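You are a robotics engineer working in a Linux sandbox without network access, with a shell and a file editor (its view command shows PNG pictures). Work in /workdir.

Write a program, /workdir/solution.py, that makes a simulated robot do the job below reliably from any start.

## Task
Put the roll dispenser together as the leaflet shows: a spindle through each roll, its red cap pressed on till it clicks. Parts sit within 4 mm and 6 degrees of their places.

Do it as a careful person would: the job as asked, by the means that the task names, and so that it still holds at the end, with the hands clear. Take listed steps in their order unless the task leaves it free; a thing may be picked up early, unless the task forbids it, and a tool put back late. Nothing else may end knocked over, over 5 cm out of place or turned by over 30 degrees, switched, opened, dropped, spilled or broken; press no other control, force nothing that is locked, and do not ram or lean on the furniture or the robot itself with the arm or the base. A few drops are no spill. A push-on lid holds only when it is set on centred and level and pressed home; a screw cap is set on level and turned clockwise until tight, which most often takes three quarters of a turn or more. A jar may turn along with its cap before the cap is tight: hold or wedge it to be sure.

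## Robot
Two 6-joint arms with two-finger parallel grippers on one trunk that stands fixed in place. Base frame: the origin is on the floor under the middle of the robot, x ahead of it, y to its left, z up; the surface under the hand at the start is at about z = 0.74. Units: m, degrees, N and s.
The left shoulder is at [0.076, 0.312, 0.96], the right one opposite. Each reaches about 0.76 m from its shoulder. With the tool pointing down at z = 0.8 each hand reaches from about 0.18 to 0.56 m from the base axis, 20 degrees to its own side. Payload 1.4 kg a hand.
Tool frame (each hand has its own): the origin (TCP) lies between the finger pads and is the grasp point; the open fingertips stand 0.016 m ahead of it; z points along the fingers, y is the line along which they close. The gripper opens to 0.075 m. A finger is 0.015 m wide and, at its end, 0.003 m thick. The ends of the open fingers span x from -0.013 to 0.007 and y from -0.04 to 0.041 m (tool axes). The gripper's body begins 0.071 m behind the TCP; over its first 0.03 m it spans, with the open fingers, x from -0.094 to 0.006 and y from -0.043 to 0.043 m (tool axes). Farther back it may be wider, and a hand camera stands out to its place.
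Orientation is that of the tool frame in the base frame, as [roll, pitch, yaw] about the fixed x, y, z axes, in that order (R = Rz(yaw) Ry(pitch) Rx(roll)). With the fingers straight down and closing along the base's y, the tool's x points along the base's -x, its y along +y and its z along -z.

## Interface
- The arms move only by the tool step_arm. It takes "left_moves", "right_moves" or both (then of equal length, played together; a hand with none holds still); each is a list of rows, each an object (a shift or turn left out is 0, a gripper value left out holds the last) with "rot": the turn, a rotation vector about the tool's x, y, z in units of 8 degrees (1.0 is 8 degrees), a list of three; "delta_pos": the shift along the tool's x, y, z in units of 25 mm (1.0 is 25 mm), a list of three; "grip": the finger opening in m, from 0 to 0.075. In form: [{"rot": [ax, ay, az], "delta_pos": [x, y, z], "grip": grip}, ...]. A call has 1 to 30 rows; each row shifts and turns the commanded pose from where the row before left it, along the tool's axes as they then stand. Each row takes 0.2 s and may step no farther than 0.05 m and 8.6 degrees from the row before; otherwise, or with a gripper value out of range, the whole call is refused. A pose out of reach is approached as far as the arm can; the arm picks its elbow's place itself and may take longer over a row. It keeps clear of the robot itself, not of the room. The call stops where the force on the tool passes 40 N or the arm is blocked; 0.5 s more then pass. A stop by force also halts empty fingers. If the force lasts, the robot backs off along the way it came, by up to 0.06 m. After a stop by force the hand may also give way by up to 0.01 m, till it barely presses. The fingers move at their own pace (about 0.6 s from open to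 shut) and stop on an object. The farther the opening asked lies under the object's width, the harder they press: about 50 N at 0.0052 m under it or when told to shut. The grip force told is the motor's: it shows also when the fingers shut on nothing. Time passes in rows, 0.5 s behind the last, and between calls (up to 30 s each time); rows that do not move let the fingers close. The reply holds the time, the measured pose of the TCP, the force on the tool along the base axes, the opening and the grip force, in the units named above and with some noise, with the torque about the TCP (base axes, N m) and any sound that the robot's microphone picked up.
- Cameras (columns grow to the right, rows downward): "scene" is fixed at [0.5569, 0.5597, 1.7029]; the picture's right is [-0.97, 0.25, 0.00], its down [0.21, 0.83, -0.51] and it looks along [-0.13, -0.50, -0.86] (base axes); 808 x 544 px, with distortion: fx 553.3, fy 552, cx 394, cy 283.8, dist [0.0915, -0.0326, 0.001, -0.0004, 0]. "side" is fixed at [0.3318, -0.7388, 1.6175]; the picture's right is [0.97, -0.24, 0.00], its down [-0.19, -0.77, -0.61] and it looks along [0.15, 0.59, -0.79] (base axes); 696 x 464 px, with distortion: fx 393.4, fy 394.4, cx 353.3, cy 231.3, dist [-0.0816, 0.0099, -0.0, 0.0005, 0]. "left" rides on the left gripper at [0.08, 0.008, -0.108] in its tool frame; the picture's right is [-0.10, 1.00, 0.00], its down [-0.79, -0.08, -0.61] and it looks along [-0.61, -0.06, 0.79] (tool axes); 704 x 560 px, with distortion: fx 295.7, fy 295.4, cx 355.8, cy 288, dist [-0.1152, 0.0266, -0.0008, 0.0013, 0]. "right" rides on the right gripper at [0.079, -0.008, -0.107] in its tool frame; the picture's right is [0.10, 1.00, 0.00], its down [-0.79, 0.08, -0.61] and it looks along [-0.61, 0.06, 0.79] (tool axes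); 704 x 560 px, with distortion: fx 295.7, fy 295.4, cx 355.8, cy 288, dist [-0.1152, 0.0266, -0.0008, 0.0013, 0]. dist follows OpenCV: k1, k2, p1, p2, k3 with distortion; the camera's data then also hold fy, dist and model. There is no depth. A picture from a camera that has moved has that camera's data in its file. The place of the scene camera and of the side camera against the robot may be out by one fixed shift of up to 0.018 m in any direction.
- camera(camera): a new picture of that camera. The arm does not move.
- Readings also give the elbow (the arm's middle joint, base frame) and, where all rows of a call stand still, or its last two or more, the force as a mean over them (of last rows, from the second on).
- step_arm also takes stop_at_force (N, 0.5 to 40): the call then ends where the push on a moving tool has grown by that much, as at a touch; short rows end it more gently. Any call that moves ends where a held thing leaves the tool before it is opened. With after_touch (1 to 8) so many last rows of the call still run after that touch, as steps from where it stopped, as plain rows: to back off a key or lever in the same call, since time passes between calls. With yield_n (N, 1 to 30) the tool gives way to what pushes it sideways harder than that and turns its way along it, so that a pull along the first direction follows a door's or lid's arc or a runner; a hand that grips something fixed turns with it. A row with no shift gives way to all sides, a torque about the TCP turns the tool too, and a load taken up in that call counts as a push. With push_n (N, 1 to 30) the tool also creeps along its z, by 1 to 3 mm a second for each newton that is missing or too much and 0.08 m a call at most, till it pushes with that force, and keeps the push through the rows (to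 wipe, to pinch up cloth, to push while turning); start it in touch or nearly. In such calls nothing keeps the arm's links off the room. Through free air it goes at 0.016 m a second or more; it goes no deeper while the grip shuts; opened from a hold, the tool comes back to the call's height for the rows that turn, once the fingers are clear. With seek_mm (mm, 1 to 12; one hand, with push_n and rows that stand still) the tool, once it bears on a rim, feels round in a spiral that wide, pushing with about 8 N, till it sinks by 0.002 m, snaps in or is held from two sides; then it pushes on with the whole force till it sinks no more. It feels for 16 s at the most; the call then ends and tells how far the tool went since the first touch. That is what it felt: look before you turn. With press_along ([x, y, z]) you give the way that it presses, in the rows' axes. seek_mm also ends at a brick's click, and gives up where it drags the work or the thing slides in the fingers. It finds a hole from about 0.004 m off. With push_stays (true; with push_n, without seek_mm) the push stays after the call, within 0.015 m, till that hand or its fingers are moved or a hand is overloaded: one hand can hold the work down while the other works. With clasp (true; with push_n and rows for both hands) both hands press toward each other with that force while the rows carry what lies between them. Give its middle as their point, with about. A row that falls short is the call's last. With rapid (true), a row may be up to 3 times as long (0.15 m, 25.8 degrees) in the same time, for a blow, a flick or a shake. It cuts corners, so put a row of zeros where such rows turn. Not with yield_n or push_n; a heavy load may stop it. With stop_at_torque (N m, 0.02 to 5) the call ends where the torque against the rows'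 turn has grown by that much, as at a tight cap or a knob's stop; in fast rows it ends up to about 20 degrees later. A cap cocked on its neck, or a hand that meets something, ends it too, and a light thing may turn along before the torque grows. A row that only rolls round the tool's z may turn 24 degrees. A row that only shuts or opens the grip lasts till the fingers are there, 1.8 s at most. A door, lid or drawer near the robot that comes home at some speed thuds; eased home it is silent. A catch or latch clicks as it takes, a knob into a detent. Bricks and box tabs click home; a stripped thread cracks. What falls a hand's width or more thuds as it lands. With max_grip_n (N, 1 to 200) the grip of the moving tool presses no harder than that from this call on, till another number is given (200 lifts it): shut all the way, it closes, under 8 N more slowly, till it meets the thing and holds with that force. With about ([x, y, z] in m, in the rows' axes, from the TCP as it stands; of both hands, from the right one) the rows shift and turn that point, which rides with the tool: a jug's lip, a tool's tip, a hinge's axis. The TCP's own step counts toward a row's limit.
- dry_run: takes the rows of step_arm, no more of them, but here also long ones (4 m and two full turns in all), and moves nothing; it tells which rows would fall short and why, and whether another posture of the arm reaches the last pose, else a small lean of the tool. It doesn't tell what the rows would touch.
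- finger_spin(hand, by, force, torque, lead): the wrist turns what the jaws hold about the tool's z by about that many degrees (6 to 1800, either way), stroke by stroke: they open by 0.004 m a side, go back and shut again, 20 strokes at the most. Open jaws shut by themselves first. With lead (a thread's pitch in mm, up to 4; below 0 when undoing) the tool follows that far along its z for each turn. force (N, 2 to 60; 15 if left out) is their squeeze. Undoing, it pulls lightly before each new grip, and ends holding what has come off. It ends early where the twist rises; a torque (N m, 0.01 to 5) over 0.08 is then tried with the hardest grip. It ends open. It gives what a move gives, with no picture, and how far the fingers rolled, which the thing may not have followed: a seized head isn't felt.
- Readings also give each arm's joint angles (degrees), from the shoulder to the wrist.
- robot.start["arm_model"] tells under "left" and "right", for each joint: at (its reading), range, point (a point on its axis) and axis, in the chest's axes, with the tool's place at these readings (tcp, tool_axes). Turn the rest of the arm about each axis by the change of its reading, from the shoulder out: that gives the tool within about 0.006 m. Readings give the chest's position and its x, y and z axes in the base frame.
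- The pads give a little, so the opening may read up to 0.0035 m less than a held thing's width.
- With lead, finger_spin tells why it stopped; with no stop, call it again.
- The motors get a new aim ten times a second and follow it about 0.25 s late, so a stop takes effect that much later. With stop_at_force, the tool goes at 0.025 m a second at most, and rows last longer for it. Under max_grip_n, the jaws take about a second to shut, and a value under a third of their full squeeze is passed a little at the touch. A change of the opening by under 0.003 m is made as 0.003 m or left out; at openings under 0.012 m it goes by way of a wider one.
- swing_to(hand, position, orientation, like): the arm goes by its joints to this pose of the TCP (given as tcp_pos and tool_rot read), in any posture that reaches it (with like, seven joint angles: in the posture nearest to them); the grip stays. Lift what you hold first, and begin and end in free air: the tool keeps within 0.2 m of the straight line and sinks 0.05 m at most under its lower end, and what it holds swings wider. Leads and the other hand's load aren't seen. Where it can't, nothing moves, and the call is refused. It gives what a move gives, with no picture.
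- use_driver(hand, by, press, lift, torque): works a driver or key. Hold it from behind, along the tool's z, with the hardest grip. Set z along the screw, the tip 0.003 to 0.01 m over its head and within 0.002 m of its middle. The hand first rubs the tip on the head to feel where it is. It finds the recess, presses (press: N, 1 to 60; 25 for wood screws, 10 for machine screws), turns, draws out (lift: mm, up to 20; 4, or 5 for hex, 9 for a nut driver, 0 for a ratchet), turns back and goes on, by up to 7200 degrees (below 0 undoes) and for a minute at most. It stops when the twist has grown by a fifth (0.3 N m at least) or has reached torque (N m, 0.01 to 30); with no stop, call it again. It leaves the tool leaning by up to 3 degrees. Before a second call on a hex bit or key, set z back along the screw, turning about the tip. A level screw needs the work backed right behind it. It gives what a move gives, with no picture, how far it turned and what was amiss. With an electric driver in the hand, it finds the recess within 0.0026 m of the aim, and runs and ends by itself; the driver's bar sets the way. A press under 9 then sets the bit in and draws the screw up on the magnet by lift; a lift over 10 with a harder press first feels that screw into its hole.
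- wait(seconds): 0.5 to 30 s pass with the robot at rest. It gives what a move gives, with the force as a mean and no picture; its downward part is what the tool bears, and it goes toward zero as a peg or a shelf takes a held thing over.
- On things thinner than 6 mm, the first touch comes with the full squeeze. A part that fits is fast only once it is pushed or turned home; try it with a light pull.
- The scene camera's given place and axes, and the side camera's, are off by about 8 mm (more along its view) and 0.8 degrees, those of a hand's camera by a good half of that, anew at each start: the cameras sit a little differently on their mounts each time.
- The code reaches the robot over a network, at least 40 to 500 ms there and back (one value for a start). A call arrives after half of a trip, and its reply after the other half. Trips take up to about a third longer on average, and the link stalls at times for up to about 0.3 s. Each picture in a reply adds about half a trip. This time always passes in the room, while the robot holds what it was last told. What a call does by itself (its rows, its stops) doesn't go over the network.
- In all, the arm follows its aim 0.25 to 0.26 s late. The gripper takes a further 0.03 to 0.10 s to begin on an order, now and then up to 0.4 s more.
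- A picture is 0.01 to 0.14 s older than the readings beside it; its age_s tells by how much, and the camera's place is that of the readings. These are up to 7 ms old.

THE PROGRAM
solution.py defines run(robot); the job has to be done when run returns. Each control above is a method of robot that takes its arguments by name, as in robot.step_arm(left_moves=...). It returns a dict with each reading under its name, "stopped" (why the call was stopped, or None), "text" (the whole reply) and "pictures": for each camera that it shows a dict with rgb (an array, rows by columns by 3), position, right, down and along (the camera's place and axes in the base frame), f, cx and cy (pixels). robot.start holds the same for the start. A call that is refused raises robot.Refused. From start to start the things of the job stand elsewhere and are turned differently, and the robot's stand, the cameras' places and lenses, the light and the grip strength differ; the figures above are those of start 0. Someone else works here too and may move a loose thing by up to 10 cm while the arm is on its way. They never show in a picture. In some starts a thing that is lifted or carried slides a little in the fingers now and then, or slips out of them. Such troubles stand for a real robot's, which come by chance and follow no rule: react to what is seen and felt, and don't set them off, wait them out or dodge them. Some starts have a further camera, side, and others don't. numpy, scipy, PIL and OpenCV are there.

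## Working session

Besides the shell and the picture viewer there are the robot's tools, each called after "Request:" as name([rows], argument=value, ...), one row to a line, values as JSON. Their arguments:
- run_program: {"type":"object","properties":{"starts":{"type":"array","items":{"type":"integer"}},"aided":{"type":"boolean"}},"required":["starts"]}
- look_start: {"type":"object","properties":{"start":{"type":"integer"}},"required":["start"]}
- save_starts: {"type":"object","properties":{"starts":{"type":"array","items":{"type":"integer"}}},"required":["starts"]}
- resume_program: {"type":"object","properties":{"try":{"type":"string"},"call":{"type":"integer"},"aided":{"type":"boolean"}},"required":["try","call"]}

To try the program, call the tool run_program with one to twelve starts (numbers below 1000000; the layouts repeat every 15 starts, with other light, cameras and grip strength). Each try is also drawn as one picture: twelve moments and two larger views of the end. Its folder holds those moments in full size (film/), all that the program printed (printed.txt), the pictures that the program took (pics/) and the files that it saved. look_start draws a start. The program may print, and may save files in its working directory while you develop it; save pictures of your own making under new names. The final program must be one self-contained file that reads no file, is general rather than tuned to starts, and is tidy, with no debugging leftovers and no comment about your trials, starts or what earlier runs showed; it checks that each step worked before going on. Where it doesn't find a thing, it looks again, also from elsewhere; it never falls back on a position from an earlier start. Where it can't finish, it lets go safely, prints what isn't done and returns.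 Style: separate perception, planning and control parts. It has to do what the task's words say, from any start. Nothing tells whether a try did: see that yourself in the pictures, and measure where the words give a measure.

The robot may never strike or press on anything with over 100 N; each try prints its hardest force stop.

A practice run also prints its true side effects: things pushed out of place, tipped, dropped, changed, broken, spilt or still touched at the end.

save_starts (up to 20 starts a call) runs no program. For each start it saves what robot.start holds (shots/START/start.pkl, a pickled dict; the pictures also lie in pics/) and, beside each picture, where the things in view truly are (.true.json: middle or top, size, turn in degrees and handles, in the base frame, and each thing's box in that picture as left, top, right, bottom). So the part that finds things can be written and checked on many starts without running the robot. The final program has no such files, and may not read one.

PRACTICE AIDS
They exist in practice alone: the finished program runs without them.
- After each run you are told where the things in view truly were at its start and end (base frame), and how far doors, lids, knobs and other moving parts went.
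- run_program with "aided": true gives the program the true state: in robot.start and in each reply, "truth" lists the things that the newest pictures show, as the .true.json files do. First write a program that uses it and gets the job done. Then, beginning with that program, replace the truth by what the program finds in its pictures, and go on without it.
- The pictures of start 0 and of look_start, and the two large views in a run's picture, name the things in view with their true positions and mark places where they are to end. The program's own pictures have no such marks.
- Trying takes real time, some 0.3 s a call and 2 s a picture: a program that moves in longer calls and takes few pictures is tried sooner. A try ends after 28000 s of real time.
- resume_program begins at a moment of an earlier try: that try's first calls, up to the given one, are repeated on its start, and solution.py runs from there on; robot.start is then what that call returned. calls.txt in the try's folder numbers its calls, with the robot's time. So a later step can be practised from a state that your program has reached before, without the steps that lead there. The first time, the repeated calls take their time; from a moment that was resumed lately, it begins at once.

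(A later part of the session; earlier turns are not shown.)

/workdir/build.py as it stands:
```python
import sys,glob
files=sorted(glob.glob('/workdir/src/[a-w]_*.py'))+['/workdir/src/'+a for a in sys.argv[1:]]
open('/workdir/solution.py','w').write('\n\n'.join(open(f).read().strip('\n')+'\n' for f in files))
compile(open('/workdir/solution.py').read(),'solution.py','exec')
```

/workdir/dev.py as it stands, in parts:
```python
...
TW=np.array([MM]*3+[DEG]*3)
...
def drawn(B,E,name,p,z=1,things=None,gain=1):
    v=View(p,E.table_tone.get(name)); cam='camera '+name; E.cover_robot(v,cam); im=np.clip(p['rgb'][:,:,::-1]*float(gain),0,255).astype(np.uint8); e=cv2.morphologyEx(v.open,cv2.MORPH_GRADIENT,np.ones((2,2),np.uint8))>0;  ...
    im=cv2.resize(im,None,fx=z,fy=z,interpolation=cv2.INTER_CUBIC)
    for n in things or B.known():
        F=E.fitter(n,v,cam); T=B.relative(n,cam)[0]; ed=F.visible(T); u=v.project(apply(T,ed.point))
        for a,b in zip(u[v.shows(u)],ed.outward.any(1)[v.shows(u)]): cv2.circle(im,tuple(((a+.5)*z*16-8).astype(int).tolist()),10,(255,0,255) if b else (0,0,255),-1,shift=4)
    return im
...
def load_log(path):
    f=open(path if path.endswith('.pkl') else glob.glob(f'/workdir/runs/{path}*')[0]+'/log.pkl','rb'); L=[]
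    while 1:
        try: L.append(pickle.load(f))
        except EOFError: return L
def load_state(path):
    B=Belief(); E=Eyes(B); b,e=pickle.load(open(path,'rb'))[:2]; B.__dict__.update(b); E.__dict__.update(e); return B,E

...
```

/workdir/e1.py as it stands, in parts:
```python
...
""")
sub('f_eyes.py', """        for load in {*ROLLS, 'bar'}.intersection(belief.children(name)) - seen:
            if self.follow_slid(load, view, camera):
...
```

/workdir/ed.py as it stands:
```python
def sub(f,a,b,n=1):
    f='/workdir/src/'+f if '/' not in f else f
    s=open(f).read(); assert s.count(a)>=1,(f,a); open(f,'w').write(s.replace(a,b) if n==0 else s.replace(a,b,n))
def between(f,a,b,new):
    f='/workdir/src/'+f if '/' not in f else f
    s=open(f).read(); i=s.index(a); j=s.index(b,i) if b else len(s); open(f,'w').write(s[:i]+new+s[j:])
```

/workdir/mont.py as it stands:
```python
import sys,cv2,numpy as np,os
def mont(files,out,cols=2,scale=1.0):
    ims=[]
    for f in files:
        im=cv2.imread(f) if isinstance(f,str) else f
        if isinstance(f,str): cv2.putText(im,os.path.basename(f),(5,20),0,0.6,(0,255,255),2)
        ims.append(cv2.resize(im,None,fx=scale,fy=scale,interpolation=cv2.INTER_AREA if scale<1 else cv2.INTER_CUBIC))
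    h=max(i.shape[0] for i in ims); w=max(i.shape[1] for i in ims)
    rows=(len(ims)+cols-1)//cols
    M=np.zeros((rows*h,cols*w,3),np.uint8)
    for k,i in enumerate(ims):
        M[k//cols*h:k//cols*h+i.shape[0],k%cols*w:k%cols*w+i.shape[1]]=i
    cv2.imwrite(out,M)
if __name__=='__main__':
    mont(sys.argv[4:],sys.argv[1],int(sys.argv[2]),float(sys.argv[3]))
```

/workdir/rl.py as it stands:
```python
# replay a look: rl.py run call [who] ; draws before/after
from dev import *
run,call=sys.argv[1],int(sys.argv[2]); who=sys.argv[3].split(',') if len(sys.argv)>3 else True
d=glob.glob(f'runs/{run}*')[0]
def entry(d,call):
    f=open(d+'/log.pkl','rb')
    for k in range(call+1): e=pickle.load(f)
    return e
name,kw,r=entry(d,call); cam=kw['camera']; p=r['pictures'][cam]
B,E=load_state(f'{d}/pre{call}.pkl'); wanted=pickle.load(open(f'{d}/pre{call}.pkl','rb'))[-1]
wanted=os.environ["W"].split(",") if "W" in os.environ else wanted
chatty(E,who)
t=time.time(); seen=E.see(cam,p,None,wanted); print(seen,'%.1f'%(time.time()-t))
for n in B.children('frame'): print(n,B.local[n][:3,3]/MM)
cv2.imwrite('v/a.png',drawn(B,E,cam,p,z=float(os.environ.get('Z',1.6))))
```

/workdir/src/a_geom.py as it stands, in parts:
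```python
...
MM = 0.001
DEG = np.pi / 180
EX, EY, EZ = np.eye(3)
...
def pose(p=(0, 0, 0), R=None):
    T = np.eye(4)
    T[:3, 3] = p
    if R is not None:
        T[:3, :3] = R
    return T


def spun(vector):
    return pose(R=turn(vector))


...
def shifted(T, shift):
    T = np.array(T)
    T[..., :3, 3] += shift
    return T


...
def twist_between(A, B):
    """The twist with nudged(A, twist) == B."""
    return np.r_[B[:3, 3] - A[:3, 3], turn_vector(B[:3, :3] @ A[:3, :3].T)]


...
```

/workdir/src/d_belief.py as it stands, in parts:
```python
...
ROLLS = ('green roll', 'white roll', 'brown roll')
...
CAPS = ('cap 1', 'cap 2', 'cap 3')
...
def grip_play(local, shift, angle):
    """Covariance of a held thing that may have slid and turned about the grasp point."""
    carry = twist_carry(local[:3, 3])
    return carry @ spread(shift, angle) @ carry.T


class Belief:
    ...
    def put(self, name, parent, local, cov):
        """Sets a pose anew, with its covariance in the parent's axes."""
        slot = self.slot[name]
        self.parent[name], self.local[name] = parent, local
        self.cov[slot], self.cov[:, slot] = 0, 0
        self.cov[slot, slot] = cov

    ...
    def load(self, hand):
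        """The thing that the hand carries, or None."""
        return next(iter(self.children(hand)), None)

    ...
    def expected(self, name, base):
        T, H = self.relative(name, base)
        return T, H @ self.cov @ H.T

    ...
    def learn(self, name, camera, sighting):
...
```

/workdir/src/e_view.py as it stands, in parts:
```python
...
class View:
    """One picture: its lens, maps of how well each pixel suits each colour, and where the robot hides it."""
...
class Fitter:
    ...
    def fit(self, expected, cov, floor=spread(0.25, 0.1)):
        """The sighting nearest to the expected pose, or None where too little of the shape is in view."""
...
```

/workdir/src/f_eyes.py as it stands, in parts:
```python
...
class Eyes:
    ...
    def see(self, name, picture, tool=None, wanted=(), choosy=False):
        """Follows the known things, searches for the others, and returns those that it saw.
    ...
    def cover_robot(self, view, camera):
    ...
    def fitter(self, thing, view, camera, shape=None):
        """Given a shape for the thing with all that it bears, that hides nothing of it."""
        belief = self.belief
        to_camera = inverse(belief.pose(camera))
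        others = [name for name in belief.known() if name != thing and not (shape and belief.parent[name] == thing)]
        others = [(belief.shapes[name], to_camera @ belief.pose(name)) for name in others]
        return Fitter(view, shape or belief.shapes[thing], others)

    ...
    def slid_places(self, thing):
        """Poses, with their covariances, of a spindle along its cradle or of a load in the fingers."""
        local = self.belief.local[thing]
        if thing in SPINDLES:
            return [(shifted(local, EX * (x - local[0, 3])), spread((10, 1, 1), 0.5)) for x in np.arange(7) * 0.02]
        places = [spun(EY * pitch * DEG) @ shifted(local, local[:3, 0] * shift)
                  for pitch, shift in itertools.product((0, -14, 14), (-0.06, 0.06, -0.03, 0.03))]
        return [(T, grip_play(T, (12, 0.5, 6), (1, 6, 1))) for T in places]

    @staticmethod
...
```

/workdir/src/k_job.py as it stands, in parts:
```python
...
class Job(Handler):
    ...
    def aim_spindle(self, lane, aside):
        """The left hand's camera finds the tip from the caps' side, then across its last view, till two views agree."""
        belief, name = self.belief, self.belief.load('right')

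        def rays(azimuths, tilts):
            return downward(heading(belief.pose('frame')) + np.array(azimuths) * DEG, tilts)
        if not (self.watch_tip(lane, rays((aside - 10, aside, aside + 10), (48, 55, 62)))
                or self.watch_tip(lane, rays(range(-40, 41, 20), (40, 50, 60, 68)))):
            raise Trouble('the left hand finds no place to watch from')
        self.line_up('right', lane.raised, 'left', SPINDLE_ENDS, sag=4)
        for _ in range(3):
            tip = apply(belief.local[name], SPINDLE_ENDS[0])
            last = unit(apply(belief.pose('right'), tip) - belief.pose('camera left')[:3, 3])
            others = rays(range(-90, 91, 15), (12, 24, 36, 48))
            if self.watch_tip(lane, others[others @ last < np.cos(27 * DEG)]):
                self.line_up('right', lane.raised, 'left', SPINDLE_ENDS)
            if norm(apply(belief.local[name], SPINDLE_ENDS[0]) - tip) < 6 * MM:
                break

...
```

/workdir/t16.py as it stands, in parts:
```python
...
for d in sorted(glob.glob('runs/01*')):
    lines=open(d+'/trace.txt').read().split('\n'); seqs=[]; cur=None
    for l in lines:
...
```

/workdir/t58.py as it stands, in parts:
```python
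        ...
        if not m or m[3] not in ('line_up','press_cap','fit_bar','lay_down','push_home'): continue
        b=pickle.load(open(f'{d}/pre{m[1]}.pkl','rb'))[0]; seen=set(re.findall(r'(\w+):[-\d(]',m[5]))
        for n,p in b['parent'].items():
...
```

```bash
cd /workdir; cat > e8.py <<'EOF'
from ed import *
sub('f_eyes.py','''        places = [spun(EY * pitch * DEG) @ shifted(local, local[:3, 0] * shift)
                  for pitch, shift in itertools.product((0, -14, 14), (-0.06, 0.06, -0.03, 0.03))]
        return [(T, grip_play(T, (12, 0.5, 6), (1, 6, 1))) for T in places]
''','''        down = -self.belief.pose(self.belief.parent[thing])[2, :3] * (1, 0, 1)
        sunk = [shifted(local, down * depth * MM) for depth in (6, 11, 16)]
        slid = [spun(EY * pitch * DEG) @ shifted(local, local[:3, 0] * shift)
                for pitch, shift in itertools.product((0, -14, 14), (-0.06, 0.06, -0.03, 0.03))]
        return ([(T, grip_play(T, (3, 0.5, 3), (1, 3, 1))) for T in sunk]
                + [(T, grip_play(T, (12, 0.5, 6), (1, 6, 1))) for T in slid])
''')
EOF
python3 e8.py; python3 rl.py 035_start146 114 "white roll" | tail -6; python3 rl.py 035_start146 126 "white roll" | tail -6
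cat > t93.py <<'EOF'
# looks in which a held roll / bar was not seen
from dev import *
import re
for d in sorted(sum((glob.glob(f'runs/{a}*') for a in sys.argv[1:]),[])):
    for l in open(d+'/trace.txt'):
        m=re.match(r'(\d+) LOOK (left|right) by (\w+) [\d.]+s (.*)',l)
        if m:
            B,E=load_state(f'{d}/pre{m[1]}.pkl'); n=B.load(m[2])
            if n in (*ROLLS,'bar',*CAPS) and n.replace(' roll','').replace('ap ','')+':' not in m[4]: print(d[5:],m[1],m[2],m[3],n)
EOF
python3 t93.py 035 034 028
```

```text
    white roll left sd15.2 63 m0.16 c0.77 e-23 sh0.95 surp 8.8 [ 346.14 -227.92  788.97] 82
    white roll left sd14.6 None   
    white roll left sd14.0 60 m0.17 c0.67 e-22 sh0.94 surp 1.5 [ 344.82 -223.07  809.46] 82
    white roll left sd13.7 None   
{'frame', 'bar', 'green roll', 'spindle 2', 'spindle 3', 'spindle 1', 'rest'} 4.4
green roll [ 2.33 76.53 35.84]
    white roll left sd2.5 177 m0.49 c0.64 e25 sh0.82 surp 22.2 [314.73  89.09 804.13] 120
    white roll left sd9.0 177 m0.47 c0.65 e23 sh0.81 surp 21.8 [314.94  89.49 804.14] 120
    white roll left sd2.4 177 m0.47 c0.63 e22 sh0.82 surp 20.8 [314.57  89.38 804.3 ] 120
    white roll left sd4.5 173 m0.85 c0.63 e128 sh0.85 surp 3.6 [315.34  88.78 799.37] 120
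{'brown roll', 'cap 1', 'cap 3', 'leaflet', 'bar', 'frame', 'spindle 3', 'spindle 2', 'white roll'} 1.8
green roll [ 2.17 76.61 35.85]
028_start98 405 right lay_down bar
034_start111 1293 left press_cap cap 1
034_start111 1302 left lay_down cap 1
034_start111 1428 right lay_down bar
034_start113 103 left line_up white roll
035_start138 272 left lay_down cap 1
035_start146 114 left line_up white roll
035_start146 126 left lay_down white roll
035_start147 394 right fit_bar bar
```

```bash
cd /workdir; python3 rl.py 035_start146 114 "white roll" | sed -n 8,11p; cat > t94.py <<'EOF'
from dev import *
d='runs/035_start146'; L=load_log(d+'/log.pkl')
p=L[126][2]['pictures']['left']; B,E=load_state(f'{d}/pre126.pkl'); E.see('left',p,None,[]); good=B.local['white roll']
p=L[114][2]['pictures']['left']; B,E=load_state(f'{d}/pre114.pkl'); E.see('left',p,None,[]); B.local['white roll']=good; B.put('white roll','left',good,grip_play(good,(3,.5,3),(1,3,1)))
view=View(p,E.table_tone.get('left')); E.cover_robot(view,'camera left'); s=E.fitter('white roll',view,'camera left').fit(*B.expected('white roll','camera left')); print(s[3:]); B.learn('white roll','camera left',s); print(twist_between(good,B.local['white roll'])/TW)
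cv2.imwrite('v/b.png',drawn(B,E,'left',p,1.2,['white roll']))
EOF
python3 t94.py;  Z=1.2 python3 rl.py 035_start147 394 bar; cp v/a.png v/c.png; Z=1.2 python3 rl.py 035_start138 272 "cap 1"; cp v/a.png v/d.png;  python3 mont.py v/a.png 3 0.7 v/b.png v/c.png v/d.png
```

```text
    white roll left sd4.5 183 m0.33 c0.64 e-16 sh0.75 surp 7.0 [ 348.43 -198.81  816.66] 78
    white roll left sd4.5 173 m0.37 c0.67 e-6 sh0.76 surp 3.5 [ 349.39 -198.07  813.93] 79
    white roll left sd4.6 186 m0.42 c0.64 e6 sh0.72 surp 10.4 [ 350.6  -198.32  809.93] 78
    white roll left sd15.2 104 m0.38 c0.61 e-8 sh0.91 surp 10.4 [ 341.97 -232.43  807.81] 79
(172, np.float64(0.38953488372093026), np.float32(0.6652732), np.float64(-1.6130218505859375), np.float64(0.7644444444444445), np.float64(0.05))
[ 1.57  0.42 -3.04 -0.12 -3.15  0.52]
    bar right sd0.8 69 m0.86 c1.00 e53 sh0.70 surp 2.7 [379.61  60.91 763.86] 103
    bar right sd0.8 70 m0.86 c1.00 e54 sh0.71 surp 3.0 [379.61  61.4  764.73] 103
    bar right sd8.8 69 m0.86 c1.00 e53 sh0.70 surp 2.9 [379.48  61.48 764.5 ] 103
    bar right sd0.8 69 m0.86 c1.00 e53 sh0.70 surp 3.4 [379.84  61.59 764.24] 103
    bar right sd0.8 69 m0.86 c1.00 e53 sh0.70 surp 3.0 [379.59  61.41 764.57] 103
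    bar right sd8.8 69 m0.86 c1.00 e53 sh0.70 surp 3.0 [379.47  61.51 764.36] 103
    bar right sd0.5 71 m0.85 c1.00 e53 sh0.72 surp 2.7 [379.67  61.29 764.92] 103
    bar right sd4.5 69 m0.86 c1.00 e53 sh0.70 surp 3.4 [379.5   61.44 764.42] 103
    bar right sd4.5 69 m0.86 c1.00 e53 sh0.70 surp 11.6 [379.47  61.46 764.38] 103
    bar right sd4.6 74 m0.72 c0.96 e40 sh0.74 surp 19.1 [376.52  67.82 758.32] 102
    bar right sd14.9 90 m0.60 c1.00 e32 sh0.58 surp 28.2 [382.03  60.23 773.83] 104
    bar right sd15.0 54 m0.44 c0.84 e3 sh0.38 surp 3.5 [362.91 138.23 768.97] 103
    bar right sd13.9 69 m0.81 c0.98 e48 sh0.70 surp 11.8 [378.88  68.31 768.39] 104
    bar right sd13.9 86 m0.62 c1.00 e33 sh0.80 surp 3.2 [372.93  86.56 760.82] 104
    bar right sd14.9 72 m0.89 c1.00 e59 sh0.73 surp 33.0 [379.99  61.11 766.06] 103
    bar right sd15.0 74 m0.78 c0.99 e48 sh0.74 surp 26.5 [376.88  70.72 762.07] 103
    bar right sd13.9 71 m0.80 c0.97 e47 sh0.71 surp 19.5 [378.94  67.37 767.73] 104
    bar right sd13.9 74 m0.80 c0.95 e49 sh0.74 surp 10.6 [377.68  68.51 763.45] 103
    bar right sd14.9 41 m0.61 c0.66 e12 sh0.39 surp 8.0 [399.   -20.29 767.34] 104
    bar right sd15.0 46 m0.48 c0.79 e6 sh0.35 surp 6.5 [360.78 142.06 763.09] 103
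    bar right sd13.9 69 m0.86 c1.00 e53 sh0.70 surp 13.2 [379.56  61.44 764.56] 103
    bar right sd13.9 102 m0.65 c0.99 e41 sh0.63 surp 5.8 [372.71  86.26 759.64] 104
{'brown roll', 'green roll', 'white roll', 'frame'} 3.0
green roll [-1.52 77.32 35.3 ]
white roll [ 0.73 16.51 35.81]
brown roll [ -0.92 -44.3   35.84]
spindle 1 [ 3.68 15.92 36.35]
spindle 2 [  4.63 -44.88  36.54]
spindle 3 [ 4.07 76.56 35.59]
cap 1 [-127.32   15.89   35.44]
cap 2 [-127.17  -43.96   35.68]
cap 3 [-127.36   75.51   35.32]
    cap 1 left sd2.3 18 m0.89 c1.00 e12 sh0.44 surp 2.2 [462.07 507.78 807.65] -60
    cap 1 left sd9.0 23 m0.91 c1.00 e17 sh0.49 surp 1.7 [462.17 508.18 808.32] -60
    cap 1 left sd2.3 18 m0.89 c1.00 e12 sh0.44 surp 2.2 [462.51 514.38 818.71] -60
    cap 1 left sd9.0 23 m0.91 c1.00 e17 sh0.49 surp 2.1 [463.26 514.31 819.41] -60
{'spindle 3', 'cap 3', 'brown roll', 'frame'} 1.3
green roll [-0.15 76.12 34.94]
white roll [-1.37 15.85 35.28]
brown roll [ -0.56 -43.89  35.47]
spindle 1 [ 4.35 15.11 36.08]
spindle 2 [ 5.44 76.18 37.21]
spindle 3 [  5.19 -43.41  36.62]
cap 2 [-126.54   75.26   35.3 ]
cap 3 [-127.17   15.42   35.6 ]
```

View /workdir/v/a.png

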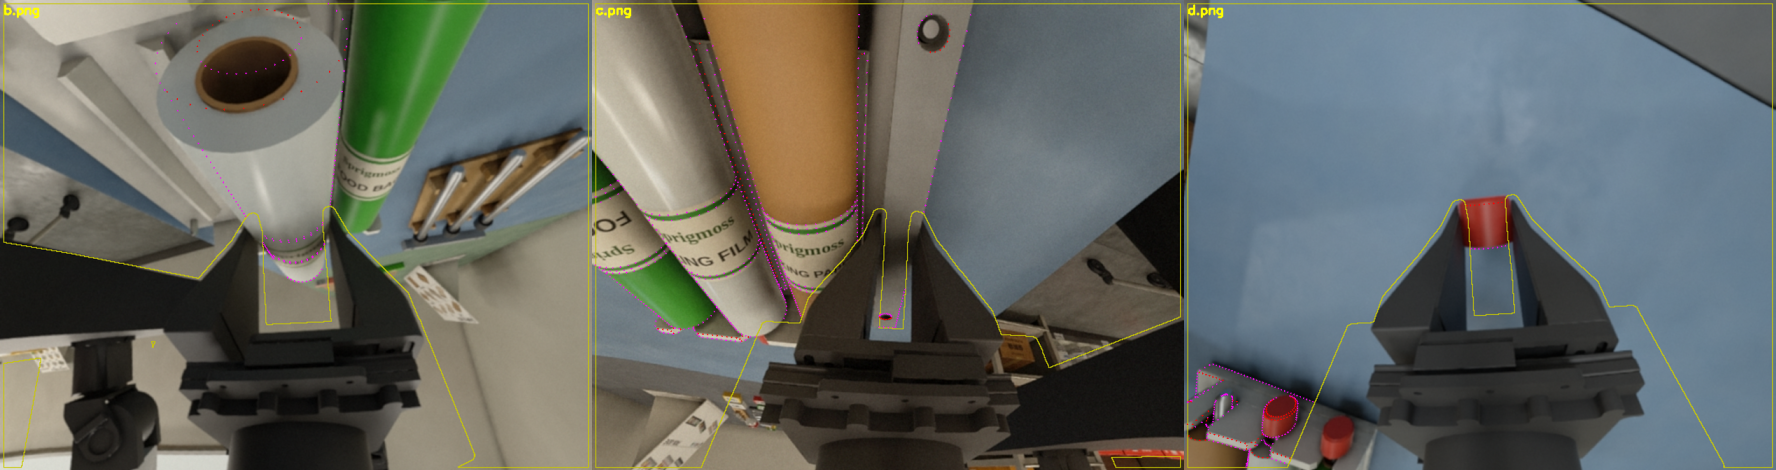

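```bash
cd /workdir; python3 build.py x_dev.py
```

```text
(no output)
```

Request:
run_program(starts=[150,151,152,153,154,155,156,158,159,160,163,164], aided=true)

```text
start 150: the program ran to its end; ended at 577 s after 423 calls; force stops 0; side effects: none; picture: runs/036_start150/film.png
truly, at the start (base frame, m): dispenser frame middle [0.329, 0.037, 0.769], turned -177.0 degrees; baking paper refill middle [0.369, 0.314, 0.762], turned -93.0 degrees; cling film refill middle [0.723, 0.286, 0.762], turned 14.0 degrees; food bag refill middle [0.569, -0.042, 0.762], turned 27.0 degrees; spindle middle [0.414, -0.312, 0.761], turned 3.0 degrees; spindle middle [0.474, -0.309, 0.761], turned 3.0 degrees; spindle middle [0.534, -0.306, 0.761], turned 3.0 degrees; guide bar middle [0.509, -0.533, 0.751], turned 171.0 degrees; end cap middle [0.521, 0.275, 0.754], turned 19.0 degrees; end cap middle [0.437, 0.347, 0.754], turned -22.0 degrees; end cap middle [0.567, 0.385, 0.754], turned -16.0 degrees; spindle rest middle [0.473, -0.298, 0.752], turned -87.0 degrees; foil sample middle [0.298, -0.799, 0.751], turned -2.0 degrees; red label screen middle [0.457, 0.775, 0.746], turned -85.0 degrees
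truly, at the end (base frame, m): dispenser frame middle [0.365, 0.056, 0.769], turned -78.0 degrees; baking paper refill middle [0.323, 0.047, 0.776], turned 102.0 degrees; cling film refill middle [0.382, 0.06, 0.776], turned -78.0 degrees; food bag refill middle [0.44, 0.074, 0.776], turned -78.0 degrees; spindle middle [0.324, 0.043, 0.776], turned 12.0 degrees; spindle middle [0.44, 0.068, 0.776], turned 12.0 degrees; spindle middle [0.382, 0.055, 0.776], turned 12.0 degrees; guide bar middle [0.278, 0.038, 0.765], turned -78.0 degrees; end cap middle [0.354, 0.183, 0.776], turned 12.0 degrees; end cap middle [0.413, 0.196, 0.776], turned 12.0 degrees; end cap middle [0.296, 0.171, 0.776], turned 12.0 degrees; spindle rest middle [0.474, -0.298, 0.752], turned -87.0 degrees; foil sample middle [0.298, -0.799, 0.751], turned -2.0 degrees
truly, parts that move: sample box inner wall turns from 90 (shut) to 0 (open) degrees: -0 at the start, -0 to -0 on the way, -0 at the end; sample box wall top turns from 90 (shut) to 0 (open) degrees: -0 at the start, -0 to -0 on the way, -0 at the end
Setback Trouble('the white roll is no longer in the left hand') call 69
Setback Trouble('the white roll is no longer in the left hand') call 86
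The dispenser is put together.

start 151: the program ran to its end; ended at 684 s after 485 calls; force stops 1, the hardest at 57 N; side effects: none; picture: runs/036_start151/film.png
truly, at the start (base frame, m): dispenser frame middle [0.512, 0.25, 0.769], turned -85.0 degrees; baking paper refill middle [0.25, 0.682, 0.762], turned -90.0 degrees; cling film refill middle [0.271, 0.342, 0.762], turned 72.0 degrees; food bag refill middle [0.561, 0.514, 0.762], turned -73.0 degrees; spindle middle [0.299, -0.072, 0.761], turned 32.0 degrees; spindle middle [0.35, -0.04, 0.761], turned 32.0 degrees; spindle middle [0.401, -0.008, 0.761], turned 32.0 degrees; guide bar middle [0.511, -0.253, 0.751], turned -14.0 degrees; end cap middle [0.378, 0.642, 0.754], turned 11.0 degrees; end cap middle [0.5, 0.701, 0.754], turned -4.0 degrees; end cap middle [0.444, 0.674, 0.754], turned -19.0 degrees; spindle rest middle [0.344, -0.031, 0.752], turned -58.0 degrees
truly, at the end (base frame, m): dispenser frame middle [0.478, 0.297, 0.769], turned -107.0 degrees; baking paper refill middle [0.436, 0.311, 0.776], turned 73.0 degrees; cling film refill middle [0.494, 0.291, 0.776], turned -107.0 degrees; food bag refill middle [0.553, 0.277, 0.776], turned 73.0 degrees; spindle middle [0.55, 0.271, 0.776], turned 163.0 degrees; spindle middle [0.492, 0.288, 0.776], turned 163.0 degrees; spindle middle [0.436, 0.305, 0.776], turned -17.0 degrees; guide bar middle [0.393, 0.323, 0.765], turned 73.0 degrees; end cap middle [0.474, 0.431, 0.776], turned -17.0 degrees; end cap middle [0.531, 0.413, 0.776], turned 163.0 degrees; end cap middle [0.588, 0.396, 0.776], turned 163.0 degrees; foil sample middle [0.248, -0.549, 0.751], turned -2.0 degrees; paper sample middle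 [0.423, -0.554, 0.751], turned 3.0 degrees; sample box inner wall middle [0.338, -0.669, 0.741], turned to -0.0 degrees (shut 90.0, open 0.0); sample box wall top middle [0.338, -0.7, 0.741], turned to -0.0 degrees (shut 90.0, open 0.0); sample box front wall middle [0.338, -0.731, 0.741], turned to -0.0 degrees (shut 90.0, open 0.0)
truly, parts that move: sample box inner wall turns from 90 (shut) to 0 (open) degrees: -0 at the start, -0 to -0 on the way, -0 at the end; sample box wall top turns from 90 (shut) to 0 (open) degrees: -0 at the start, -0 to -0 on the way, -0 at the end; sample box front wall turns from 90 (shut) to 0 (open) degrees: -0 at the start, -0 to -0 on the way, -0 at the end
Setback Trouble('the white roll is not at its place yet') call 451
The dispenser is put together.

start 152: the program ran to its end; ended at 565 s after 396 calls; force stops 0; side effects: none; picture: runs/036_start152/film.png
truly, at the start (base frame, m): dispenser frame middle [0.553, -0.029, 0.769], turned -92.0 degrees; baking paper refill middle [0.525, 0.208, 0.762], turned -81.0 degrees; cling film refill middle [0.623, 0.236, 0.762], turned -83.0 degrees; food bag refill middle [0.371, 0.251, 0.762], turned -165.0 degrees; spindle middle [0.435, -0.303, 0.761], turned -9.0 degrees; spindle middle [0.494, -0.312, 0.761], turned -9.0 degrees; spindle middle [0.554, -0.322, 0.761], turned -9.0 degrees; guide bar middle [0.625, -0.56, 0.751], turned -145.0 degrees; end cap middle [0.426, 0.34, 0.754], turned -4.0 degrees; end cap middle [0.352, 0.467, 0.754], turned 13.0 degrees; end cap middle [0.479, 0.381, 0.754], turned -37.0 degrees; spindle rest middle [0.496, -0.301, 0.752], turned -99.0 degrees; red label screen middle [0.457, 0.775, 0.746], turned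 -85.0 degrees
truly, at the end (base frame, m): dispenser frame middle [0.345, 0.041, 0.769], turned -84.0 degrees; baking paper refill middle [0.302, 0.036, 0.776], turned 96.0 degrees; cling film refill middle [0.362, 0.044, 0.776], turned 96.0 degrees; food bag refill middle [0.421, 0.048, 0.776], turned 97.0 degrees; spindle middle [0.362, 0.038, 0.776], turned 6.0 degrees; spindle middle [0.421, 0.045, 0.776], turned 6.0 degrees; spindle middle [0.302, 0.031, 0.776], turned -174.0 degrees; guide bar middle [0.257, 0.031, 0.765], turned -84.0 degrees; end cap middle [0.287, 0.162, 0.776], turned 6.0 degrees; end cap middle [0.406, 0.175, 0.776], turned 6.0 degrees; end cap middle [0.347, 0.169, 0.776], turned 6.0 degrees; spindle rest middle [0.476, -0.224, 0.752], turned -107.0 degrees; foil sample middle [0.298, -0.799, 0.751], turned -2.0 degrees
truly, parts that move: sample box inner wall turns from 90 (shut) to 0 (open) degrees: -0 at the start, -0 to -0 on the way, -0 at the end; sample box left front ear turns from 90 (shut) to 0 (open) degrees: -0 at the start, -0 to -0 on the way, -0 at the end
Setback Trouble('the brown roll is no longer in the left hand') call 81
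The dispenser is put together.

start 153: the program ran to its end; ended at 644 s after 393 calls; force stops 0; side effects: none; picture: runs/036_start153/film.png
truly, at the start (base frame, m): dispenser frame middle [0.506, 0.087, 0.769], turned -82.0 degrees; baking paper refill middle [0.491, 0.339, 0.762], turned -90.0 degrees; cling film refill middle [0.724, 0.385, 0.762], turned 4.0 degrees; food bag refill middle [0.351, 0.334, 0.762], turned 161.0 degrees; spindle middle [0.437, -0.209, 0.761], turned 2.0 degrees; spindle middle [0.497, -0.207, 0.761], turned 2.0 degrees; spindle middle [0.557, -0.205, 0.761], turned 2.0 degrees; guide bar middle [0.723, -0.259, 0.751], turned -79.0 degrees; end cap middle [0.44, 0.494, 0.754], turned -30.0 degrees; end cap middle [0.472, 0.552, 0.754], turned 35.0 degrees; end cap middle [0.603, 0.529, 0.754], turned -7.0 degrees; spindle rest middle [0.496, -0.196, 0.752], turned -88.0 degrees; foil sample middle [0.298, -0.699, 0.751], turned -2.0 degrees; paper sample middle [0.473, -0.704, 0.751], turned 3.0 degrees
truly, at the end (base frame, m): dispenser frame middle [0.371, 0.121, 0.769], turned -83.0 degrees; baking paper refill middle [0.328, 0.117, 0.776], turned 97.0 degrees; cling film refill middle [0.388, 0.125, 0.776], turned -83.0 degrees; food bag refill middle [0.447, 0.13, 0.776], turned 97.0 degrees; spindle middle [0.387, 0.119, 0.776], turned -173.0 degrees; spindle middle [0.447, 0.127, 0.776], turned 7.0 degrees; spindle middle [0.328, 0.112, 0.776], turned 7.0 degrees; guide bar middle [0.283, 0.111, 0.765], turned 97.0 degrees; end cap middle [0.431, 0.257, 0.776], turned 7.0 degrees; end cap middle [0.371, 0.249, 0.776], turned 7.0 degrees; end cap middle [0.311, 0.242, 0.776], turned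 -173.0 degrees; foil sample middle [0.298, -0.699, 0.751], turned -2.0 degrees; spindle rest middle [0.496, -0.196, 0.752], turned -88.0 degrees; paper sample middle [0.473, -0.704, 0.751], turned 3.0 degrees
The dispenser is put together.

start 154: the program ran to its end; ended at 652 s after 411 calls; force stops 1, the hardest at 49 N; side effects: none; picture: runs/036_start154/film.png
truly, at the start (base frame, m): dispenser frame middle [0.493, -0.258, 0.769], turned -93.0 degrees; baking paper refill middle [0.507, -0.023, 0.762], turned -89.0 degrees; cling film refill middle [0.711, 0.067, 0.762], turned -25.0 degrees; food bag refill middle [0.256, -0.202, 0.762], turned -96.0 degrees; spindle middle [0.441, -0.524, 0.761], turned -4.0 degrees; spindle middle [0.501, -0.528, 0.761], turned -4.0 degrees; spindle middle [0.561, -0.532, 0.761], turned -4.0 degrees; guide bar middle [0.291, -0.575, 0.751], turned -58.0 degrees; end cap middle [0.324, 0.133, 0.754], turned 26.0 degrees; end cap middle [0.359, 0.228, 0.754], turned 25.0 degrees; end cap middle [0.458, 0.16, 0.754], turned 2.0 degrees; red label screen middle [0.407, 0.525, 0.746], turned -85.0 degrees; yellow label screen middle [0.492, 0.547, 0.746], turned -93.0 degrees; spindle rest middle [0.501, -0.517, 0.752], turned -94.0 degrees; leaflet middle [0.724, -0.283, 0.873], turned -88.0 degrees
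truly, at the end (base frame, m): dispenser frame middle [0.345, -0.177, 0.769], turned -103.0 degrees; baking paper refill middle [0.302, -0.167, 0.776], turned -104.0 degrees; cling film refill middle [0.361, -0.181, 0.776], turned -103.0 degrees; food bag refill middle [0.419, -0.196, 0.776], turned -104.0 degrees; spindle middle [0.418, -0.199, 0.776], turned -14.0 degrees; spindle middle [0.36, -0.185, 0.776], turned -14.0 degrees; spindle middle [0.302, -0.171, 0.776], turned -13.0 degrees; guide bar middle [0.258, -0.157, 0.765], turned -103.0 degrees; end cap middle [0.332, -0.044, 0.776], turned -13.0 degrees; end cap middle [0.449, -0.072, 0.776], turned -14.0 degrees; end cap middle [0.39, -0.058, 0.776], turned -13.0 degrees; yellow label screen middle [0.492, 0.547, 0.746], turned -93.0 degrees; spindle rest middle [0.502, -0.517, 0.752], turned -94.0 degrees
Setback Trouble('the left hand finds no place to watch from') call 193
Setback Trouble('a move was stopped in row 4 (right hand): the force on the tool passed its limit at 49 N (the readings are from after the stop); the commanded pose is now the measured one') call 369
The dispenser is put together.

start 155: the program ran to its end; ended at 887 s after 531 calls; force stops 0; side effects: none; picture: runs/036_start155/film.png
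truly, at the start (base frame, m): dispenser frame middle [0.359, -0.227, 0.769], turned 93.0 degrees; baking paper refill middle [0.553, -0.114, 0.762], turned -92.0 degrees; cling film refill middle [0.62, -0.061, 0.762], turned -91.0 degrees; food bag refill middle [0.466, 0.202, 0.762], turned -178.0 degrees; spindle middle [0.351, -0.517, 0.761], turned -24.0 degrees; spindle middle [0.406, -0.541, 0.761], turned -24.0 degrees; spindle middle [0.461, -0.566, 0.761], turned -24.0 degrees; guide bar middle [0.542, -0.806, 0.751], turned 177.0 degrees; end cap middle [0.345, 0.057, 0.754], turned -23.0 degrees; end cap middle [0.445, 0.137, 0.754], turned 17.0 degrees; end cap middle [0.571, 0.088, 0.754], turned -6.0 degrees; red label screen middle [0.457, 0.475, 0.746], turned -85.0 degrees; spindle rest middle [0.41, -0.531, 0.752], turned -114.0 degrees; yellow label screen middle [0.542, 0.497, 0.746], turned -93.0 degrees
truly, at the end (base frame, m): dispenser frame middle [0.343, -0.179, 0.769], turned -77.0 degrees; baking paper refill middle [0.3, -0.19, 0.776], turned 103.0 degrees; cling film refill middle [0.359, -0.175, 0.776], turned 103.0 degrees; food bag refill middle [0.418, -0.16, 0.776], turned 103.0 degrees; spindle middle [0.302, -0.193, 0.776], turned -167.0 degrees; spindle middle [0.36, -0.179, 0.776], turned 13.0 degrees; spindle middle [0.418, -0.166, 0.776], turned -167.0 degrees; guide bar middle [0.583, -0.121, 0.75], turned 89.0 degrees; end cap middle [0.389, -0.038, 0.776], turned 13.0 degrees; end cap middle [0.272, -0.065, 0.776], turned 13.0 degrees; end cap middle [0.33, -0.052, 0.776], turned 13.0 degrees; spindle rest middle [0.411, -0.531, 0.752], turned -114.0 degrees; red label screen middle [0.457, 0.475, 0.746], turned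 -85.0 degrees
truly, parts that move: sample box inner wall turns from 90 (shut) to 0 (open) degrees: -0 at the start, -0 to -0 on the way, -0 at the end
Setback Trouble('the bar is no longer in the right hand') call 387
Setback Trouble('the guide bar lay on its side') call 411
Setback Trouble('the guide bar lay on its side') call 436
Setback Trouble('the guide bar lay on its side') call 466
Setback Trouble('the guide bar lay on its side') call 495
Setback Trouble('the guide bar lay on its side') call 522
Not done: fitting the guide bar

start 156: the program ran to its end; ended at 551 s after 386 calls; force stops 0; side effects: none; picture: runs/036_start156/film.png
truly, at the start (base frame, m): dispenser frame middle [0.53, 0.171, 0.769], turned -94.0 degrees; baking paper refill middle [0.519, 0.413, 0.762], turned -86.0 degrees; cling film refill middle [0.676, 0.454, 0.762], turned -53.0 degrees; food bag refill middle [0.32, 0.315, 0.762], turned 86.0 degrees; spindle middle [0.401, -0.125, 0.761], turned 8.0 degrees; spindle middle [0.461, -0.117, 0.761], turned 8.0 degrees; spindle middle [0.52, -0.109, 0.761], turned 8.0 degrees; guide bar middle [0.643, -0.167, 0.751], turned -91.0 degrees; end cap middle [0.321, 0.555, 0.754], turned -22.0 degrees; end cap middle [0.321, 0.619, 0.754], turned 15.0 degrees; end cap middle [0.5, 0.619, 0.754], turned 30.0 degrees; foil sample middle [0.298, -0.599, 0.751], turned -2.0 degrees; paper sample middle [0.473, -0.604, 0.751], turned 3.0 degrees; spindle rest middle [0.459, -0.106, 0.752], turned -82.0 degrees; sample box inner wall middle [0.388, -0.719, 0.741], turned to -0.0 degrees (shut 90.0, open 0.0); sample box wall top middle [0.388, -0.75, 0.741], turned to -0.0 degrees (shut 90.0, open 0.0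)
truly, at the end (base frame, m): dispenser frame middle [0.349, 0.236, 0.769], turned -78.0 degrees; baking paper refill middle [0.306, 0.226, 0.776], turned 102.0 degrees; cling film refill middle [0.364, 0.241, 0.776], turned 102.0 degrees; food bag refill middle [0.424, 0.252, 0.776], turned -78.0 degrees; spindle middle [0.307, 0.223, 0.776], turned 12.0 degrees; spindle middle [0.366, 0.236, 0.776], turned 12.0 degrees; spindle middle [0.423, 0.248, 0.776], turned 12.0 degrees; guide bar middle [0.262, 0.218, 0.765], turned -78.0 degrees; end cap middle [0.338, 0.364, 0.776], turned 12.0 degrees; end cap middle [0.396, 0.376, 0.776], turned 12.0 degrees; end cap middle [0.28, 0.351, 0.776], turned 12.0 degrees; foil sample middle [0.298, -0.599, 0.751], turned -2.0 degrees; paper sample middle [0.473, -0.604, 0.751], turned 3.0 degrees; sample box inner wall middle [0.388, -0.719, 0.741], turned to -0.0 degrees (shut 90.0, open 0.0); sample box wall top middle [0.388, -0.75, 0.741], turned to -0.0 degrees (shut 90.0, open 0.0); sample box right front ear middle [0.251, -0.782, 0.741], turned to -0.0 degrees (shut 90.0, open 0.0)
truly, parts that move: sample box inner wall turns from 90 (shut) to 0 (open) degrees: -0 at the start, -0 to -0 on the way, -0 at the end; sample box wall top turns from 90 (shut) to 0 (open) degrees: -0 at the start, -0 to -0 on the way, -0 at the end; sample box right front ear turns from 90 (shut) to 0 (open) degrees: -0 at the start, -0 to -0 on the way, -0 at the end
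The dispenser is put together.

start 158: the program ran to its end; ended at 649 s after 489 calls; force stops 2, the hardest at 46 N; side effects: none; picture: runs/036_start158/film.png
truly, at the start (base frame, m): dispenser frame middle [0.545, 0.224, 0.769], turned 93.0 degrees; baking paper refill middle [0.258, 0.46, 0.762], turned -85.0 degrees; cling film refill middle [0.637, 0.514, 0.762], turned 4.0 degrees; food bag refill middle [0.358, 0.303, 0.762], turned -103.0 degrees; spindle middle [0.383, -0.034, 0.761], turned -31.0 degrees; spindle middle [0.435, -0.065, 0.761], turned -31.0 degrees; spindle middle [0.486, -0.096, 0.761], turned -31.0 degrees; guide bar middle [0.635, -0.317, 0.751], turned 23.0 degrees; end cap middle [0.514, 0.628, 0.754], turned -15.0 degrees; end cap middle [0.452, 0.619, 0.754], turned 19.0 degrees; end cap middle [0.398, 0.606, 0.754], turned 23.0 degrees; spindle rest middle [0.44, -0.055, 0.752], turned -121.0 degrees
truly, at the end (base frame, m): dispenser frame middle [0.47, 0.298, 0.769], turned -107.0 degrees; baking paper refill middle [0.428, 0.311, 0.776], turned 73.0 degrees; cling film refill middle [0.485, 0.293, 0.776], turned 72.0 degrees; food bag refill middle [0.543, 0.275, 0.776], turned -107.0 degrees; spindle middle [0.427, 0.306, 0.776], turned -17.0 degrees; spindle middle [0.484, 0.288, 0.776], turned -18.0 degrees; spindle middle [0.541, 0.271, 0.776], turned -17.0 degrees; guide bar middle [0.385, 0.325, 0.765], turned -107.0 degrees; end cap middle [0.58, 0.396, 0.776], turned 163.0 degrees; end cap middle [0.523, 0.413, 0.776], turned -17.0 degrees; end cap middle [0.466, 0.431, 0.776], turned -17.0 degrees; foil sample middle [0.298, -0.599, 0.751], turned -2.0 degrees; paper sample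 middle [0.473, -0.604, 0.751], turned 3.0 degrees; sample box inner wall middle [0.388, -0.719, 0.741], turned to -0.0 degrees (shut 90.0, open 0.0); sample box wall top middle [0.388, -0.75, 0.741], turned to -0.0 degrees (shut 90.0, open 0.0); sample box right front ear middle [0.251, -0.782, 0.741], turned to -0.0 degrees (shut 90.0, open 0.0)
truly, parts that move: sample box inner wall turns from 90 (shut) to 0 (open) degrees: -0 at the start, -0 to -0 on the way, -0 at the end; sample box wall top turns from 90 (shut) to 0 (open) degrees: -0 at the start, -0 to -0 on the way, -0 at the end; sample box right front ear turns from 90 (shut) to 0 (open) degrees: -0 at the start, -0 to -0 on the way, -0 at the end
The dispenser is put together.

start 159: the program ran to its end; ended at 591 s after 365 calls; force stops 0; side effects: none; picture: runs/036_start159/film.png
truly, at the start (base frame, m): dispenser frame middle [0.503, 0.091, 0.769], turned -80.0 degrees; baking paper refill middle [0.57, 0.525, 0.762], turned -92.0 degrees; cling film refill middle [0.647, 0.355, 0.762], turned -95.0 degrees; food bag refill middle [0.327, 0.338, 0.762], turned 147.0 degrees; spindle middle [0.514, -0.192, 0.761], turned -2.0 degrees; spindle middle [0.574, -0.194, 0.761], turned -2.0 degrees; spindle middle [0.634, -0.196, 0.761], turned -2.0 degrees; guide bar middle [0.474, -0.378, 0.751], turned 168.0 degrees; end cap middle [0.469, 0.365, 0.754], turned 0.0 degrees; end cap middle [0.51, 0.578, 0.754], turned -19.0 degrees; end cap middle [0.508, 0.444, 0.754], turned 32.0 degrees; foil sample middle [0.298, -0.699, 0.751], turned -2.0 degrees; paper sample middle [0.473, -0.704, 0.751], turned 3.0 degrees; spindle rest middle [0.574, -0.183, 0.752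], turned -92.0 degrees
truly, at the end (base frame, m): dispenser frame middle [0.387, 0.126, 0.769], turned -102.0 degrees; baking paper refill middle [0.345, 0.136, 0.776], turned 78.0 degrees; cling film refill middle [0.403, 0.123, 0.776], turned 78.0 degrees; food bag refill middle [0.461, 0.11, 0.776], turned -102.0 degrees; spindle middle [0.402, 0.118, 0.776], turned -12.0 degrees; spindle middle [0.461, 0.106, 0.776], turned -12.0 degrees; spindle middle [0.344, 0.131, 0.776], turned -12.0 degrees; guide bar middle [0.299, 0.144, 0.765], turned -102.0 degrees; end cap middle [0.488, 0.234, 0.776], turned -12.0 degrees; end cap middle [0.429, 0.247, 0.776], turned 168.0 degrees; end cap middle [0.37, 0.259, 0.776], turned -12.0 degrees; foil sample middle [0.298, -0.699, 0.751], turned -2.0 degrees; paper sample middle [0.473, -0.704, 0.751], turned 3.0 degrees; spindle rest middle [0.574, -0.183, 0.752], turned -92.0 degrees
The dispenser is put together.

start 160: the program ran to its end; ended at 601 s after 421 calls; force stops 0; side effects: none; picture: runs/036_start160/film.png
truly, at the start (base frame, m): dispenser frame middle [0.453, 0.291, 0.769], turned -1.0 degrees; baking paper refill middle [0.514, 0.548, 0.762], turned -84.0 degrees; cling film refill middle [0.685, 0.565, 0.762], turned 178.0 degrees; food bag refill middle [0.371, 0.569, 0.762], turned 38.0 degrees; spindle middle [0.331, 0.006, 0.761], turned -15.0 degrees; spindle middle [0.389, -0.01, 0.761], turned -15.0 degrees; spindle middle [0.447, -0.025, 0.761], turned -15.0 degrees; guide bar middle [0.616, -0.249, 0.751], turned -17.0 degrees; end cap middle [0.331, 0.69, 0.754], turned 30.0 degrees; end cap middle [0.521, 0.765, 0.754], turned -18.0 degrees; end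 cap middle [0.597, 0.634, 0.754], turned -19.0 degrees; spindle rest middle [0.391, 0.001, 0.752], turned -105.0 degrees
truly, at the end (base frame, m): dispenser frame middle [0.348, 0.344, 0.769], turned -90.0 degrees; baking paper refill middle [0.303, 0.345, 0.776], turned 89.0 degrees; cling film refill middle [0.365, 0.344, 0.776], turned 90.0 degrees; food bag refill middle [0.425, 0.344, 0.776], turned -90.0 degrees; spindle middle [0.304, 0.34, 0.776], turned 0.0 degrees; spindle middle [0.364, 0.34, 0.776], turned 0.0 degrees; spindle middle [0.424, 0.339, 0.776], turned 180.0 degrees; guide bar middle [0.259, 0.344, 0.765], turned -90.0 degrees; end cap middle [0.425, 0.47, 0.776], turned 0.0 degrees; end cap middle [0.305, 0.471, 0.776], turned 175.0 degrees; end cap middle [0.364, 0.471, 0.776], turned 180.0 degrees; foil sample middle [0.298, -0.499, 0.751], turned -2.0 degrees; paper sample middle [0.473, -0.504, 0.751], turned 3.0 degrees; sample box inner wall middle [0.388, -0.619, 0.741], turned to -0.0 degrees (shut 90.0, open 0.0); sample box wall top middle [0.388, -0.65, 0.741], turned to -0.0 degrees (shut 90.0, open 0.0); sample box right front ear middle [0.251, -0.682, 0.741], turned to -0.0 degrees (shut 90.0, open 0.0)
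truly, parts that move: sample box inner wall turns from 90 (shut) to 0 (open) degrees: -0 at the start, -0 to -0 on the way, -0 at the end; sample box wall top turns from 90 (shut) to 0 (open) degrees: -0 at the start, -0 to -0 on the way, -0 at the end; sample box right front ear turns from 90 (shut) to 0 (open) degrees: -0 at the start, -0 to -0 on the way, -0 at the end; sample box front wall turns from 90 (shut) to 0 (open) degrees: -0 at the start, -0 to -0 on the way, -0 at the end; sample box left front ear turns from 90 (shut) to 0 (open) degrees: -0 at the start, -0 to -0 on the way, -0 at the end
Setback Trouble('the brown roll is no longer in the left hand') call 86
The dispenser is put together.

start 163: the program ran to its end; ended at 526 s after 366 calls; force stops 0; side effects: none; picture: runs/036_start163/film.png
truly, at the start (base frame, m): dispenser frame middle [0.57, 0.047, 0.769], turned -91.0 degrees; baking paper refill middle [0.576, 0.29, 0.762], turned -94.0 degrees; cling film refill middle [0.656, 0.28, 0.762], turned -84.0 degrees; food bag refill middle [0.39, 0.283, 0.762], turned -6.0 degrees; spindle middle [0.392, -0.279, 0.761], turned 26.0 degrees; spindle middle [0.446, -0.254, 0.761], turned 26.0 degrees; spindle middle [0.501, -0.228, 0.761], turned 26.0 degrees; guide bar middle [0.67, -0.483, 0.751], turned -2.0 degrees; end cap middle [0.478, 0.421, 0.754], turned 9.0 degrees; end cap middle [0.514, 0.507, 0.754], turned -2.0 degrees; end cap middle [0.44, 0.347, 0.754], turned -19.0 degrees; spindle rest middle [0.441, -0.244, 0.752], turned -64.0 degrees
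truly, at the end (base frame, m): dispenser frame middle [0.384, 0.096, 0.769], turned -78.0 degrees; baking paper refill middle [0.342, 0.088, 0.776], turned 102.0 degrees; cling film refill middle [0.401, 0.1, 0.776], turned 102.0 degrees; food bag refill middle [0.46, 0.113, 0.776], turned -78.0 degrees; spindle middle [0.459, 0.108, 0.776], turned 12.0 degrees; spindle middle [0.342, 0.083, 0.776], turned 12.0 degrees; spindle middle [0.401, 0.095, 0.776], turned 12.0 degrees; guide bar middle [0.298, 0.078, 0.765], turned 102.0 degrees; end cap middle [0.374, 0.224, 0.776], turned 12.0 degrees; end cap middle [0.316, 0.211, 0.776], turned 12.0 degrees; end cap middle [0.432, 0.236, 0.776], turned 12.0 degrees; spindle rest middle [0.441, -0.244, 0.752], turned -65.0 degrees; foil sample middle [0.348, -0.749, 0.751], turned -2.0 degrees
truly, parts that move: sample box inner wall turns from 90 (shut) to 0 (open) degrees: -0 at the start, -0 to -0 on the way, -0 at the end
Setback Trouble('the white roll is no longer in the left hand') call 59
The dispenser is put together.

start 164: the program ran to its end; ended at 547 s after 389 calls; force stops 0; side effects: none; picture: runs/036_start164/film.png
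truly, at the start (base frame, m): dispenser frame middle [0.553, -0.21, 0.769], turned -97.0 degrees; baking paper refill middle [0.493, 0.047, 0.762], turned -107.0 degrees; cling film refill middle [0.694, 0.127, 0.762], turned -113.0 degrees; food bag refill middle [0.34, -0.191, 0.762], turned -67.0 degrees; spindle middle [0.41, -0.535, 0.761], turned 30.0 degrees; spindle middle [0.462, -0.504, 0.761], turned 30.0 degrees; spindle middle [0.514, -0.474, 0.761], turned 30.0 degrees; guide bar middle [0.525, -0.737, 0.751], turned 20.0 degrees; end cap middle [0.427, 0.182, 0.754], turned 27.0 degrees; end cap middle [0.484, 0.297, 0.754], turned 29.0 degrees; end cap middle [0.397, 0.096, 0.754], turned -15.0 degrees; red label screen middle [0.457, 0.575, 0.746], turned -85.0 degrees; yellow label screen middle [0.542, 0.597, 0.746], turned -93.0 degrees; spindle rest middle [0.456, -0.495, 0.752], turned -60.0 degrees
truly, at the end (base frame, m): dispenser frame middle [0.356, -0.163, 0.769], turned -108.0 degrees; baking paper refill middle [0.313, -0.15, 0.776], turned 72.0 degrees; cling film refill middle [0.372, -0.169, 0.776], turned 72.0 degrees; food bag refill middle [0.428, -0.188, 0.776], turned 72.0 degrees; spindle middle [0.37, -0.172, 0.776], turned -18.0 degrees; spindle middle [0.426, -0.19, 0.776], turned -18.0 degrees; spindle middle [0.313, -0.153, 0.776], turned -18.0 degrees; guide bar middle [0.271, -0.135, 0.765], turned 72.0 degrees; end cap middle [0.354, -0.029, 0.776], turned -18.0 degrees; end cap middle [0.467, -0.066, 0.776], turned -18.0 degrees; end cap middle [0.41, -0.047, 0.776], turned -18.0 degrees; spindle rest middle [0.456, -0.495, 0.752], turned -60.0 degrees; red label screen middle [0.457, 0.575, 0.746], turned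 -85.0 degrees; yellow label screen middle [0.542, 0.597, 0.746], turned -93.0 degrees
truly, parts that move: sample box inner wall turns from 90 (shut) to 0 (open) degrees: -0 at the start, -0 to -0 on the way, -0 at the end; sample box wall top turns from 90 (shut) to 0 (open) degrees: -0 at the start, -0 to -0 on the way, -0 at the end
The dispenser is put together.
```

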